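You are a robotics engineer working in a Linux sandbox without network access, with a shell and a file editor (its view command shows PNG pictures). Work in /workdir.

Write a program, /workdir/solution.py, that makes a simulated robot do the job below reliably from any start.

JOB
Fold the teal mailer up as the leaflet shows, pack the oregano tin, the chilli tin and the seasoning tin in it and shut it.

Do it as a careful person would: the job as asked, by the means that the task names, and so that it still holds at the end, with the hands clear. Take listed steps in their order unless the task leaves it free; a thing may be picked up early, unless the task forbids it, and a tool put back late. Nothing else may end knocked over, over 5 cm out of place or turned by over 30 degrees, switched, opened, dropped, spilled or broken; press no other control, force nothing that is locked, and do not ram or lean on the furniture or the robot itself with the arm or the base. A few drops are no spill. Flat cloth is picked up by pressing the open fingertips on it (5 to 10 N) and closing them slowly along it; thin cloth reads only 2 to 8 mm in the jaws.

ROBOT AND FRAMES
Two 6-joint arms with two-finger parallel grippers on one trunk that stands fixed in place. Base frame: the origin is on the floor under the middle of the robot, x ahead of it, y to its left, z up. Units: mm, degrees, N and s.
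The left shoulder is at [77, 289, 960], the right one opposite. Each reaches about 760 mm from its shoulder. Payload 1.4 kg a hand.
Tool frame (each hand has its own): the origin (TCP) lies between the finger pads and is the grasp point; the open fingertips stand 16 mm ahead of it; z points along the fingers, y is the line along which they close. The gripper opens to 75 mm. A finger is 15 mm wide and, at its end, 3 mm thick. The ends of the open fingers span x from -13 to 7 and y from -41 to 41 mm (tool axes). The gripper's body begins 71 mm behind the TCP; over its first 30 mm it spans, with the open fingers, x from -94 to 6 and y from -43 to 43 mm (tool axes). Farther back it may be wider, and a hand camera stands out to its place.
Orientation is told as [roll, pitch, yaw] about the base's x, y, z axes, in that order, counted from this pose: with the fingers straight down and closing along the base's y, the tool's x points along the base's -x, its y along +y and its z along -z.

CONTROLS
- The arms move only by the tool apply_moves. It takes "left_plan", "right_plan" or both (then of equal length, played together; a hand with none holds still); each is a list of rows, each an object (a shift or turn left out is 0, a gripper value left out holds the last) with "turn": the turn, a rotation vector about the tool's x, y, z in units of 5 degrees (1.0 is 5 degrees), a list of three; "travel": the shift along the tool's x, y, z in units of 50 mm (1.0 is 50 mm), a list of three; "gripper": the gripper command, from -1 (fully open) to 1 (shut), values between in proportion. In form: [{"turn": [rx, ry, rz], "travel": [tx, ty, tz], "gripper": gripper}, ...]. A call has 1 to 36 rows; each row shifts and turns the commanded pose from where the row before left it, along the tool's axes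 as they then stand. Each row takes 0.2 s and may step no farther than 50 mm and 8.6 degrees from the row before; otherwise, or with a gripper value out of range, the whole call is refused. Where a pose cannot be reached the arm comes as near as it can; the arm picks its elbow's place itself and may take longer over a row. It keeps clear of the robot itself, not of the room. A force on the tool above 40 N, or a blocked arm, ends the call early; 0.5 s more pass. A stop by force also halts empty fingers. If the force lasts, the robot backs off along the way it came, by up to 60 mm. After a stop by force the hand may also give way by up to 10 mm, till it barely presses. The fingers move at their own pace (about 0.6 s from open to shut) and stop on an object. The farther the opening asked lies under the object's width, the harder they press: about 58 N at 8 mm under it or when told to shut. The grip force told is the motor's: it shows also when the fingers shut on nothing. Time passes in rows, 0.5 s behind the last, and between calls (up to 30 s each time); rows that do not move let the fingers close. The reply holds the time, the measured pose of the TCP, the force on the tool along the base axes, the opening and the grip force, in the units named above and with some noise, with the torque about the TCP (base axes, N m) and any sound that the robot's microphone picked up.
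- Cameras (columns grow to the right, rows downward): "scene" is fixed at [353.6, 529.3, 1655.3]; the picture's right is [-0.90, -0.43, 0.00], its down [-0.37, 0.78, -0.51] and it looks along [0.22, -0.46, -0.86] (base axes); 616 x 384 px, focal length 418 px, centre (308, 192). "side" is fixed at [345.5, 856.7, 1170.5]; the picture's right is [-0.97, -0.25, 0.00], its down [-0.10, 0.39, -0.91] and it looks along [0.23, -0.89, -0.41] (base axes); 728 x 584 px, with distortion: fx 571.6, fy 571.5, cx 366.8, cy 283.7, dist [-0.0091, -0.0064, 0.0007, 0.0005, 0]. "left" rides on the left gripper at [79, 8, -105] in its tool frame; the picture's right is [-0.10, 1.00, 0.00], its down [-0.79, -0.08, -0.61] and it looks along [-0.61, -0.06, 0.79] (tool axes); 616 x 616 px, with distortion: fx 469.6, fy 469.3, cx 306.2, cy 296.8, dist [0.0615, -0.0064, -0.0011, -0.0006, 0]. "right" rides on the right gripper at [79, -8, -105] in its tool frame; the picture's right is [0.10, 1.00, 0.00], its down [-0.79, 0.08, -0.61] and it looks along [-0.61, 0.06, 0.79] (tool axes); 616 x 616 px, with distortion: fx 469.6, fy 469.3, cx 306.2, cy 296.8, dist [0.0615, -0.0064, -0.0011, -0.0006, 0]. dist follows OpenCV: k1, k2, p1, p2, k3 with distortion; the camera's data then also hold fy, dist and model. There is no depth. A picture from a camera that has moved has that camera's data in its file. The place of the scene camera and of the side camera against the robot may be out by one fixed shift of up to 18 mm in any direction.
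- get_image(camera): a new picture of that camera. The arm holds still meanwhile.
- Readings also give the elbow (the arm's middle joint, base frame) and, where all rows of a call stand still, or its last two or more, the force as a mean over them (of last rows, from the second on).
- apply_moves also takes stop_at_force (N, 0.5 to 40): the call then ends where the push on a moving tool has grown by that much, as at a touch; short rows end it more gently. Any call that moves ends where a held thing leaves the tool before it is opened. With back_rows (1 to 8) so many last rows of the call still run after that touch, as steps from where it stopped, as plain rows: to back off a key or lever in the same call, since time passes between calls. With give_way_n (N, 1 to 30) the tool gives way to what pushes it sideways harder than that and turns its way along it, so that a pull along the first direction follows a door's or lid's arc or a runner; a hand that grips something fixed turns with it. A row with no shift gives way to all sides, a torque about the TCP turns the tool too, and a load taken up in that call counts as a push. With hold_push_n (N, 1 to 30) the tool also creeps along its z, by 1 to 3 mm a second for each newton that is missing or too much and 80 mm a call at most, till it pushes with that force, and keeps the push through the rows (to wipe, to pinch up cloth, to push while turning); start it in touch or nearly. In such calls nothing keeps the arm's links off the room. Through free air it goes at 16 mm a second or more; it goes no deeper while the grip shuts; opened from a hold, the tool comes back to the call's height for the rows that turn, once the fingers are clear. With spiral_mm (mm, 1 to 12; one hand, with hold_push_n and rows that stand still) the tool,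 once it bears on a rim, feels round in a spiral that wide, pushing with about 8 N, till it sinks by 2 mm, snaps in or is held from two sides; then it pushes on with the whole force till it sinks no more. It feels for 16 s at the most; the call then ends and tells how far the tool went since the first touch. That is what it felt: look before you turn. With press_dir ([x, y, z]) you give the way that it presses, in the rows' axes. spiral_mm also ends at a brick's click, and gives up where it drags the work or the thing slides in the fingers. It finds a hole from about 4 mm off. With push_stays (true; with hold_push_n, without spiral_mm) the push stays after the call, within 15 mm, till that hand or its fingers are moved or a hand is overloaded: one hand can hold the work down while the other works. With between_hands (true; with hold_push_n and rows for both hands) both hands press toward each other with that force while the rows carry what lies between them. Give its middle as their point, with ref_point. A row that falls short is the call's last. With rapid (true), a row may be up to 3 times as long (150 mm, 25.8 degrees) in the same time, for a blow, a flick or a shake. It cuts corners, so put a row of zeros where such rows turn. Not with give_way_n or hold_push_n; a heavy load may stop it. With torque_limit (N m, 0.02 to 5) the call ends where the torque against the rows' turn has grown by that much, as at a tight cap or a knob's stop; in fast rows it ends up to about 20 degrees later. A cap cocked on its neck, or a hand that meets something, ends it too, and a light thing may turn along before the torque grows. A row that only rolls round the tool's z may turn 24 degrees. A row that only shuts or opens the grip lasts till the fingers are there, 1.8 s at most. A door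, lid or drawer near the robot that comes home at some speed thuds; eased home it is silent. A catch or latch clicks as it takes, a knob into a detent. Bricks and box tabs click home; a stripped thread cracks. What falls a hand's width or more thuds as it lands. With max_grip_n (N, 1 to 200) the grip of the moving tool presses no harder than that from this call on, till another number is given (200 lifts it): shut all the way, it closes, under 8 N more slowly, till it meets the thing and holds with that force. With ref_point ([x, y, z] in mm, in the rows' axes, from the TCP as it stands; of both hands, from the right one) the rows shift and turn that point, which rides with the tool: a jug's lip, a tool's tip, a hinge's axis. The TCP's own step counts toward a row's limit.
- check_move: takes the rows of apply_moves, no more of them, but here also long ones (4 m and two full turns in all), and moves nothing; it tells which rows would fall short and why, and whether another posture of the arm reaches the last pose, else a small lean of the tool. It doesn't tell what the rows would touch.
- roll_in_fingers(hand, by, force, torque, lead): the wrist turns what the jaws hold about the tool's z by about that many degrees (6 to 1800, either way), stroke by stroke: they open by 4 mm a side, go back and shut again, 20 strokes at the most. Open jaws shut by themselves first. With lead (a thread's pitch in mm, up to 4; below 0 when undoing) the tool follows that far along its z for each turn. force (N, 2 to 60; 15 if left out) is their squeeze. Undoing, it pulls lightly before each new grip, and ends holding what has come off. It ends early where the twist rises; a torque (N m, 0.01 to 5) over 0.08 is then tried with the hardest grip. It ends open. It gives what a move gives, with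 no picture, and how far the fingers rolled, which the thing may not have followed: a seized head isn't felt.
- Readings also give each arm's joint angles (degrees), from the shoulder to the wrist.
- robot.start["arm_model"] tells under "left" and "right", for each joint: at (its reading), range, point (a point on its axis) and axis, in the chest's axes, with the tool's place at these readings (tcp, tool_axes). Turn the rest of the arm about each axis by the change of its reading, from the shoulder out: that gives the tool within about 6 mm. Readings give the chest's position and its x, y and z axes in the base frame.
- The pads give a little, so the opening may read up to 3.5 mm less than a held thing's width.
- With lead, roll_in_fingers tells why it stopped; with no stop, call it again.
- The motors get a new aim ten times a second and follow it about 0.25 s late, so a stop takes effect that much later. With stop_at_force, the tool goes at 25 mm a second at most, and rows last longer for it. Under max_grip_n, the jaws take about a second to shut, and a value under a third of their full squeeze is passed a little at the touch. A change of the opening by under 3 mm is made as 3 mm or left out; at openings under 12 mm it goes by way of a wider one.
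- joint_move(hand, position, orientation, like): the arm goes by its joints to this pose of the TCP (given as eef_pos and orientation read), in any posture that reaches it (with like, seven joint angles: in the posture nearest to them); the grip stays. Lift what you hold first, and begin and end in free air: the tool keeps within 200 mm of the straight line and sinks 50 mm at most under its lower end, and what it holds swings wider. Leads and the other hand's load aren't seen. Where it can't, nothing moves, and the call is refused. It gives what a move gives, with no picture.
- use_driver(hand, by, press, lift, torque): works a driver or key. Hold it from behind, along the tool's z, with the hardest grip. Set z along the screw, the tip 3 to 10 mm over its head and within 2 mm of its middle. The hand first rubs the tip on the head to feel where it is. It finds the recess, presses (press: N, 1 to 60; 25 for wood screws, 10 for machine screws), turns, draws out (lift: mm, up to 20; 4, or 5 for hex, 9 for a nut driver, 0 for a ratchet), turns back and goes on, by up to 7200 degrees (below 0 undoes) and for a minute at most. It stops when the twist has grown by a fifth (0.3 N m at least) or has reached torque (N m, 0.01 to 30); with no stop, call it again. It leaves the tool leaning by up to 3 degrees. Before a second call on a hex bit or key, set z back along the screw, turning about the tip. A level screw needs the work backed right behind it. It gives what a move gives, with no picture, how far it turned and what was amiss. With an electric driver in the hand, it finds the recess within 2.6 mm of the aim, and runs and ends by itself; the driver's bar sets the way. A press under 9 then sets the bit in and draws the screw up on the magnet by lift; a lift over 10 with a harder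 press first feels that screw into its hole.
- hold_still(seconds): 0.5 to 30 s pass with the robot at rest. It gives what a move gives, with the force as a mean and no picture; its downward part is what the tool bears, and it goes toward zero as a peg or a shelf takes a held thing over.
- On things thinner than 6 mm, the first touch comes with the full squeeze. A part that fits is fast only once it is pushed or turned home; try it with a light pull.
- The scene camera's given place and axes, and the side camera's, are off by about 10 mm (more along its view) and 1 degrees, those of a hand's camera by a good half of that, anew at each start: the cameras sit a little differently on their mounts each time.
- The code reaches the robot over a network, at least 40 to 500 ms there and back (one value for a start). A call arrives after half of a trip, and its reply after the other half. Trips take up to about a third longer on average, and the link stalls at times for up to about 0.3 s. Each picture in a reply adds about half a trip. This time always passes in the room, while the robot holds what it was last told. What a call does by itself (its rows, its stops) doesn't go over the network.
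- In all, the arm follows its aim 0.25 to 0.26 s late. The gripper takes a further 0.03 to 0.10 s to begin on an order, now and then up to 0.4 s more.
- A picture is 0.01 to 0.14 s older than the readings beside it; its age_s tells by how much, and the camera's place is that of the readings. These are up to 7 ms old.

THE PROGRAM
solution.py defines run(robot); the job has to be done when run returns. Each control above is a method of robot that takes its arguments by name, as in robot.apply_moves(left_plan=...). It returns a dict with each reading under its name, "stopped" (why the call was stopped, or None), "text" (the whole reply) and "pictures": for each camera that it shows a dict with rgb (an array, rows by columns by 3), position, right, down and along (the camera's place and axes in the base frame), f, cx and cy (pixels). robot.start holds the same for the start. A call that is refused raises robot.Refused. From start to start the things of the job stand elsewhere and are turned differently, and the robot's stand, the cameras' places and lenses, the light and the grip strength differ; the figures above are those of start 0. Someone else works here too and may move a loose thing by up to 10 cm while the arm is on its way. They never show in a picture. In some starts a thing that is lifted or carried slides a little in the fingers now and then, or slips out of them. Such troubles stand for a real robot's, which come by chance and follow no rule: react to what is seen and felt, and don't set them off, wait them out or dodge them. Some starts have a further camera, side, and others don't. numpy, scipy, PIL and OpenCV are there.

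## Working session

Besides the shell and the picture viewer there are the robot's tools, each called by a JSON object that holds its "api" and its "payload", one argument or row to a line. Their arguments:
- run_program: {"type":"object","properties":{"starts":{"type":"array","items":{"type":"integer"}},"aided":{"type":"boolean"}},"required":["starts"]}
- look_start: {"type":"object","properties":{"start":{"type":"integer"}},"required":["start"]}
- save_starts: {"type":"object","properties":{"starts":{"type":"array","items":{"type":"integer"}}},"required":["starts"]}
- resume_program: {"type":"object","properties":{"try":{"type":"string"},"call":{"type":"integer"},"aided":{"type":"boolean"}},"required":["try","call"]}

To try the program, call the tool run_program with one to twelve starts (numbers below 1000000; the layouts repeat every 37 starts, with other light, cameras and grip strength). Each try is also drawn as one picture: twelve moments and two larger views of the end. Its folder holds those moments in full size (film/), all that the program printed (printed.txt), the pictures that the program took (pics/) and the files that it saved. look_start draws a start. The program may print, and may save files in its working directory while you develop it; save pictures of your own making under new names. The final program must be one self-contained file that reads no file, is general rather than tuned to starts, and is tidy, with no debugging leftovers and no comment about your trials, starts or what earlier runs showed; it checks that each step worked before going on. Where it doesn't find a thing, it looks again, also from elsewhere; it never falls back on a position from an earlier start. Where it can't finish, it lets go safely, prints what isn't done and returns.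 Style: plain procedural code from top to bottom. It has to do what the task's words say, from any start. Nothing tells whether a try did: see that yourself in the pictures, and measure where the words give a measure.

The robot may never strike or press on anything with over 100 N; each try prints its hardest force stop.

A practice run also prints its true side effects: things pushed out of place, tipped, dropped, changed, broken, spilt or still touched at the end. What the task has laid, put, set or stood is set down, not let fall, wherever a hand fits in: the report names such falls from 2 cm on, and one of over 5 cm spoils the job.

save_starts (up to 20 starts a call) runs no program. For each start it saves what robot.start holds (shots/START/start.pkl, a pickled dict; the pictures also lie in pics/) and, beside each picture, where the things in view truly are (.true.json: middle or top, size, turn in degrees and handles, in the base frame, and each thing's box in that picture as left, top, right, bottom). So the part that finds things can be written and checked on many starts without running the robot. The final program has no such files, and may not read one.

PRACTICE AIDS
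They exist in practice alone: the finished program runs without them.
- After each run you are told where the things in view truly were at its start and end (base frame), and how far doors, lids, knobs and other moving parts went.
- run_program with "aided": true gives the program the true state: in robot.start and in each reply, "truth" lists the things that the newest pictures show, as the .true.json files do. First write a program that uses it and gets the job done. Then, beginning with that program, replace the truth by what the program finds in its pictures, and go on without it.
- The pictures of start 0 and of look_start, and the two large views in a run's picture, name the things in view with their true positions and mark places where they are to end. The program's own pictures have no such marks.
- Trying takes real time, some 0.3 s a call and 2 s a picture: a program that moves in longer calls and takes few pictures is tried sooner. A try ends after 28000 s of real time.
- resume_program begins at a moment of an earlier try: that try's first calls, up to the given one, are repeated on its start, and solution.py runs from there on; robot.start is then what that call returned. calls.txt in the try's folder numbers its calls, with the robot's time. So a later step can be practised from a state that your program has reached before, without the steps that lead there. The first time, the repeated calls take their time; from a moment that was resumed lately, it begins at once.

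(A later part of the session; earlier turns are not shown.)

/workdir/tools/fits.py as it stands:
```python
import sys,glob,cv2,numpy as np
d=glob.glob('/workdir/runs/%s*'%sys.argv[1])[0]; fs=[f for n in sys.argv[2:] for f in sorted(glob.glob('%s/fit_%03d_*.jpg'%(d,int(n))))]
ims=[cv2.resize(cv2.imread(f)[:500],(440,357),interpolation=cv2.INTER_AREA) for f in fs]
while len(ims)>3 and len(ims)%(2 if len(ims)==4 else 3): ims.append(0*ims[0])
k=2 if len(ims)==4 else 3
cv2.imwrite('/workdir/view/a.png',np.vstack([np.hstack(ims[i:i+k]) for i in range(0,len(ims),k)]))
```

```bash
cd /workdir; cat > tools/shut.sh <<'EOF'
#!/bin/bash
# usage: shut.sh RUN [lines] -- compact log of the shut stage
sed -n '/===== shut/,$p' /workdir/runs/$1/log.txt | grep -v STATE | sed -E 's/ sd \[[^]]*\]//; s/ (back|be[LR]|fe[LR]|front|in[LR]|out[LR]|top[LR])[=~]-?[0-9]+//g; s/ +/ /g; s/\[ /[/g; s/ 74[0-9]\]/]/' | cut -c1-170 | head -${2:-60}
EOF
chmod +x tools/shut.sh; tools/shut.sh 065_start21 62
```

```text
===== shut
make_way left 0 [409.1 91.9 -59.5] 14.0 way 14.0 [0. 0.] shut_lid
#614 t1481 R[92.5 -19.9 38.5] F[1. -1. 1.] w8.9 | M[414 90] y-60 t0 lid=-6 tuck=57 wL~89 wR=86 
#615 t1485 L[-391. 105. 183.6] F[0. 4. 1.] w0.0 | M[414 90] y-60 t0 lid=-6 tuck=57 wL~89 wR=86 
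#616 t1487 R[92.6 -27.5 85.2] F[-1. 4. -1.] w33.7 | M[414 90] y-60 t0 lid=-6 tuck=57 wL~89 wR=86 
#617 t1491 R[372.1 -338.4 180.8] F[-2. -0. -1.] w33.7 | M[414 90] y-60 t0 lid=-6 tuck=57 wL=89 wR~86 
#618 t1495 L[-95.4 -26.3 243.1] F[-3. -2. -2.] w0.0 | M[414 90] y-60 t0 lid=-6 tuck=57 wL=89 wR=86 
#620 t1499 L[-47.6 39.1 273.6] F[-0. 3. -0.] w0.0 | M[414 90] y-60 t0 lid=-6 tuck=57 wL=89 wR=86 
#621 look 239/265 m802 [-0.3 -0.1 0. ](0.8) lid=-5(1.2) tuck=57(0.8) wing L=89(0.6) wing R=86(0.9) | M[414 90] y-60 t0 lid=-6 tuck=57 wL=89 wR=86
#622 t1506 L[18.7 70.6 228.5] F[3. 4. 2.] w63.0 | M[414 90] y-60 t0 lid=-6 tuck=57 wL=89 wR=86 
#623 t1507 L[18.8 70.5 203. ] F[5. 4. 2.] w63.0 | M[414 90] y-60 t0 lid=-5 tuck=62 wL=89 wR=86 
 aim [15. 39.5 202.6] f 0.6 lag -1.8 [0.7 0.4 1.9]
#624 t1508 L[19.9 60. 199.5] F[1. 2. 0.] w63.0 | M[414 90] y-60 t0 tuck=62 wL=89 wR=86 
 aim [15. 23.5 197.8] f 0.5 lag 1.7 [-0.3 -4.5 -0.2]
#625 t1509 L[20. 43.9 190. ] F[5. 5. 3.] w66.0 | M[414 90] y-60 t0 lid=5 tuck=68 wL=89 wR=86 
 aim [15. 8.2 190.5] f 1.2 lag 0.4 [-0.5 -2.5 -0. ]
#626 t1511 L[19.6 29.4 178.4] F[5. 5. 2.] w69.0 | M[414 90] y-60 t0 lid=10 tuck=74 wL=89 wR=86 
 aim [15. -5.8 180.3] f 1.7 lag 0.3 [-0.3 -1.1 -0.3]
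#627 t1512 L[19.5 21.3 166. ] F[4. 2. 2.] w69.0 | M[414 90] y-60 t0 lid=15 tuck=82 wL=89 wR=86 
 aim [15. -13.1 170.4] f 2.4 lag -0.7 [-0. -0.4 0.6]
#628 t1513 L[19.2 18.9 159.3] F[5. 3. 4.] w66.0 | M[414 90] y-60 t0 lid=16 tuck=89 wL=89 wR=86 
 aim [15. -16.5 161.5] f 3.0 lag 1.2 [0.2 -1.8 -2. ]
#629 t1514 L[18.6 18.4 154.8] F[-2. -3. 3.] w61.1 | M[414 90] y-60 t0 lid=16 tuck=95 wL=89 wR=86 
 aim [15. -14.5 156. ] f 3.9 lag 2.2 [0.8 -1.4 -3.1]
#630 t1515 L[18.5 17.2 148.2] F[0. -1. 4.] w55.4 | M[414 90] y-60 t0 lid=17 tuck=104 wL=89 wR=86 
 aim [15. -12. 151.5] f 4.9 lag 0.5 [0.8 -0.4 -0.7]
#631 t1516 L[18.1 17.2 143.9] F[-4. -4. 3.] w50.5 | M[414 90] y-60 t0 lid=17 tuck=111 wL=89 wR=86 
 aim [15. -9.5 147.9] f 5.6 lag 0.1 [1. 0.3 0.1]
#632 t1518 L[18. 17.5 143.7] F[0. -0. 4.] w50.5 | M[414 90] y-60 t0 lid=18 tuck=112 wL=89 wR=86 
 aim [15. -9.5 147.9] f 5.6 lag -0.2 [1.1 -0. 0.3]
#633 t1522 R[169.7 -102. 232.8] F[-2. -9. -4.] w0.0 | M[414 90] y-60 t0 lid=18 tuck=112 wL=89 wR=86 
#634 look 190/236 m232 [-6.7 1.1 0.2] lid=19(0.4) tuck=112(1.3) | M[414 90] y-60 t0 lid=18 tuck=112 wL=89 wR=86
#635 t1525 L[25.8 9.5 139.2] F[3. 3. 2.] w44.9 | M[414 90] y-60 t0 lid=18 tuck=117 wL=89 wR=86 
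 aim [15. -15.2 141.4] f 2.8 lag -0.7 [-6.5 -1.7 0.1]
#636 look 187/236 m225 [-0.3 0. 0. ] lid=20(0.4) tuck=118(1.3) | M[414 90] y-60 t0 lid=18 tuck=117 wL=89 wR=86
#637 t1529 L[25.6 2.4 135.1] F[8. 5. 4.] w44.9 | M[414 90] y-60 t0 lid=24 tuck=117 wL=89 wR=86 
 aim [15. -23.2 133.8] f 2.8 lag 0.0 [-6.5 -2.5 -1. ]
#638 t1530 L[24.5 -4.6 129.7] F[4. 3. 2.] w44.9 | M[413 90] y-60 t0 lid=29 tuck=117 wL=89 wR=86 
 aim [15. -30.4 125.4] f 2.8 lag 0.5 [-5.6 -2.8 -1.6]
#639 t1531 L[22.6 -11.2 123.3] F[2. 1. 2.] w45.5 | M[412 91] y-60 t0 lid=34 tuck=117 wL=89 wR=87 
 aim [15. -36.8 116.2] f 2.9 lag 1.1 [-3.8 -2.8 -2.2]
#640 look 155/204 m213 [-1.1 -1.1 0. ] lid=36(0.5) tuck=115(1.5) | M[412 91] y-60 t0 lid=34 tuck=117 wL=89 wR=87
#641 t1534 L[21.9 -17.8 115.1] F[-2. 0. 4.] w45.5 | M[410 92] y-60 t0 lid=41 tuck=117 wL=89 wR=88 
 aim [15. -42.6 104.7] f 2.8 lag 1.7 [-3.4 -2.8 -2.9]
#642 t1536 L[18.8 -25. 105.6] F[3. 1. 4.] w46.2 | M[408 93] y-60 t0 lid=48 tuck=115 wL=89 wR=88 
 aim [15. -47.1 92.6] f 3.1 lag 2.7 [-0.5 -1. -3.3]
#643 look 125/176 m194 [-3.2 -1.6 0.1] lid=44(0.5) tuck=103(4.1) | M[408 93] y-60 t0 lid=48 tuck=115 wL=89 wR=88
#644 t1539 L[21.2 -23.6 104.7] F[-2. -0. 0.] w43.6 | M[408 94] y-59 t0 lid=50 tuck=117 wL=89 wR=88 stopped in row 2 (left hand): the held thing left the tool; the command
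 aim [15. -45.1 86.6] f 2.8 lag 6.3 [-3. -2.3 -7.6]
#645 t1540 L[15.3 -32.3 92.3] F[1. -1. 5.] w41.2 | M[405 98] y-59 t0 lid=60 tuck=114 wL=89 wR=88 
 aim [15. -42.8 81.2] f 3.5 lag 2.0 [3. 6.2 0.3]
#646 look 127/175 m191 [-5.3 -0.5 0. ] lid=44(0.4) tuck=84(5.9) | M[405 98] y-59 t0 lid=60 tuck=114 wL=89 wR=88
tuck tip -65.8 112.6
#647 t1543 L[13.7 -25.7 89.4] F[-3. -1. -1.] w74.9 | M[406 99] y-59 t0 lid=49 tuck=70 wL=89 wR=88 
#648 t1546 L[16.8 -27.9 187.1] F[1. 1. -4.] w74.9 | M[400 95] y-60 t0 lid=26 tuck=66 wL=89 wR=86 
#649 t1550 L[-374.5 108. 183.9] F[1. -4. -2.] w74.9 | M[400 95] y-60 t0 lid=26 tuck=66 wL=89 wR=86 
#650 t1551 R[170.1 -101.9 230.5] F[2. 4. 2.] w0.0 | M[400 95] y-60 t0 lid=26 tuck=66 wL~89 wR=86 
#651 look 194/253 m214 [0.3 -5.9 -0.7] lid=29(0.3) tuck=65(0.8) | M[400 95] y-60 t0 lid=26 tuck=66 wL~89 wR=86
#652 t1556 R[389.1 -330.2 186.3] F[-5. -2. -2.] w0.0 | M[400 95] y-60 t0 lid=26 tuck=66 wL=89 wR~86 
#653 t1560 L[17. 0.9 177.8] F[-5. -4. -2.] w74.9 | M[400 95] y-60 t0 lid=26 tuck=66 wL=89 wR=86 
#654 t1562 L[15.9 0.5 153. ] F[5. 4. 2.] w74.9 | M[400 95] y-60 t0 lid=28 tuck=67 wL=89 wR=86 
 aim [15. -33.7 163.6] f 1.2 lag -2.5 [3.5 1.6 2.4]
```

```bash
cd /workdir; for s in 24 26 27; do echo "== $s"; tools/shut.sh 065_start$s 400 | grep "look\|tuck tip\|stopped\|reach\|FAILED" | sed 's/M\[.*t0//; s/ w[LR][=~][0-9]*//g; s/ wing.*|/ |/' | cut -c1-130 | head -8;  tools/shut.sh 065_start$s 400 | grep "look" | tail -1 | sed 's/M\[.*t0//; s/ w[LR][=~][0-9]*//g'; done; python3 tools/fits.py 065_start21 640 643 646
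```

```text
== 24
#592 look 271/293 m798 [1.1 -0.8 -0.2](1.0) lid=-3(1.7) tuck=54(0.9) |  lid=-5 tuck=56
#605 look 181/229 m253 [-5.7 1.8 0.3] lid=21(0.4) tuck=110(1.5) |  lid=18 tuck=111
#607 look 181/235 m258 [-0.4 0.8 0.3] lid=21(0.4) tuck=116(1.5) |  lid=18 tuck=115
#611 look 144/196 m245 [0.2 0.3 0. ] lid=39(0.4) tuck=114(1.4) |  lid=36 tuck=115
#614 look 109/156 m216 [-2.1 -0.1 -0.2] lid=52(1.4) tuck=112(1.6) |  lid=48 tuck=114
#618 look 96/145 m182 [-8. 0.6 -0.1] lid=80(1.5) tuck=82(1.1) |  lid=67 tuck=108
tuck tip -72.1 33.5
#623 look 207/221 m215 [-0.6 -3.1 -1.5] lid=31(0.3) tuck=65(1.2) |  lid=29 tuck=64
#730 look 211/281 m636 [0.4 0.6 -0. ](0.6) lid=34(0.8) tuck=70(1.3) wing L=88(1.1) wing R=88(3.0) |  lid=35 tuck=69
== 26
#630 look 284/322 m782 [-2. -2. 0.1](0.8) lid=-5(1.3) tuck=57(0.8) |  lid=-4 tuck=56
#643 look 150/184 m269 [-4.1 1.4 0.1] lid=21(0.3) tuck=110(1.3) |  lid=21 tuck=109
#645 look 138/182 m267 [-0.3 0.2 0.1] lid=21(0.3) tuck=116(1.4) |  lid=20 tuck=116
#649 look 133/165 m230 [1.2 -0.4 0.1] lid=35(0.3) tuck=114(1.3) |  lid=35 tuck=116
#655 look 112/160 m199 [-5.3 -0.6 -0.1] lid=51(0.6) tuck=114(1.7) |  lid=49 tuck=114
#659 look 105/145 m183 [-4. 1.4 0. ] lid=68(0.6) tuck=102(1.8) |  lid=68 tuck=105
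tuck tip -58.4 51.2
#664 look 101/127 m185 [-15.1 22.2 -13.2] lid=29(0.4) tuck=66(1.1) |  lid=31 tuck=65
#702 look 103/174 m359 [1.8 23. 1.7] lid=91(5.9) tuck=90(5.6) |  lid=39 tuck=69
== 27
#598 look 261/304 m843 [0.4 2.4 -0.1](1.0) lid=-0(1.5) tuck=51(0.7) |  lid=-3 tuck=52
#611 look 169/230 m268 [-4.1 1.2 -0.1] lid=20(0.5) tuck=113(1.6) |  lid=17 tuck=114
#613 look 155/216 m270 [-0.4 0.3 0. ] lid=22(0.4) tuck=114(1.7) |  lid=19 tuck=118
#617 look 147/195 m247 [0.8 -0.6 -0.6] lid=38(0.4) tuck=111(1.8) |  lid=36 tuck=117
#620 look 109/161 m243 [-0. -2.4 -0. ] lid=51(1.3) tuck=87(4.3) |  lid=49 tuck=121
tuck tip -66.9 98.8
#625 look 195/247 m319 [0.6 -7.4 -0.7] lid=29(0.3) tuck=69(0.9) |  lid=26 tuck=71
#639 look 175/231 m288 [1.4 15.6 3. ] lid=33(0.3) tuck=96(1.4) |  lid=31 tuck=97
#683 look 120/162 m308 [-1.6 24. 2.4](0.7)(0.9) lid=82(3.0) tuck=90(1.1) front ear R=90(3.0) back ear R=90(3.0) outer R=90(1.3) top R=80(3.0) inner R=100(3.0) wing R=89(3
```

View /workdir/view/a.png

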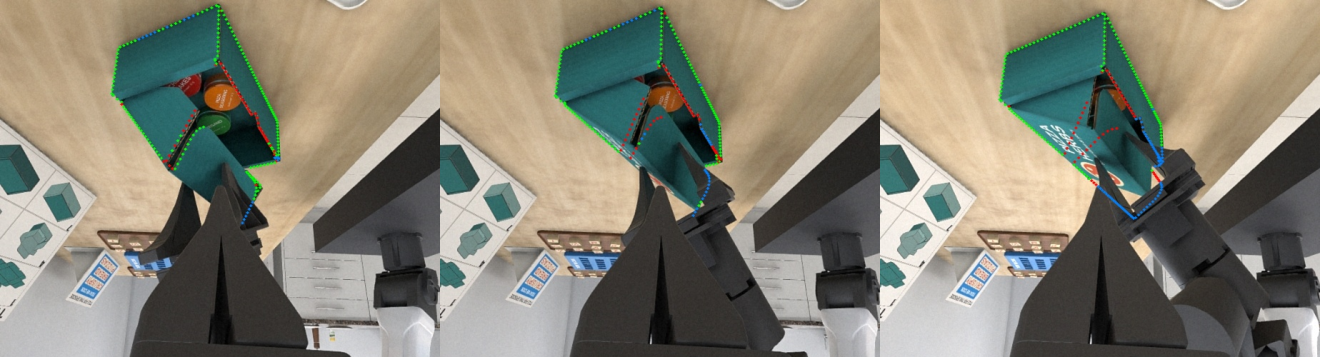

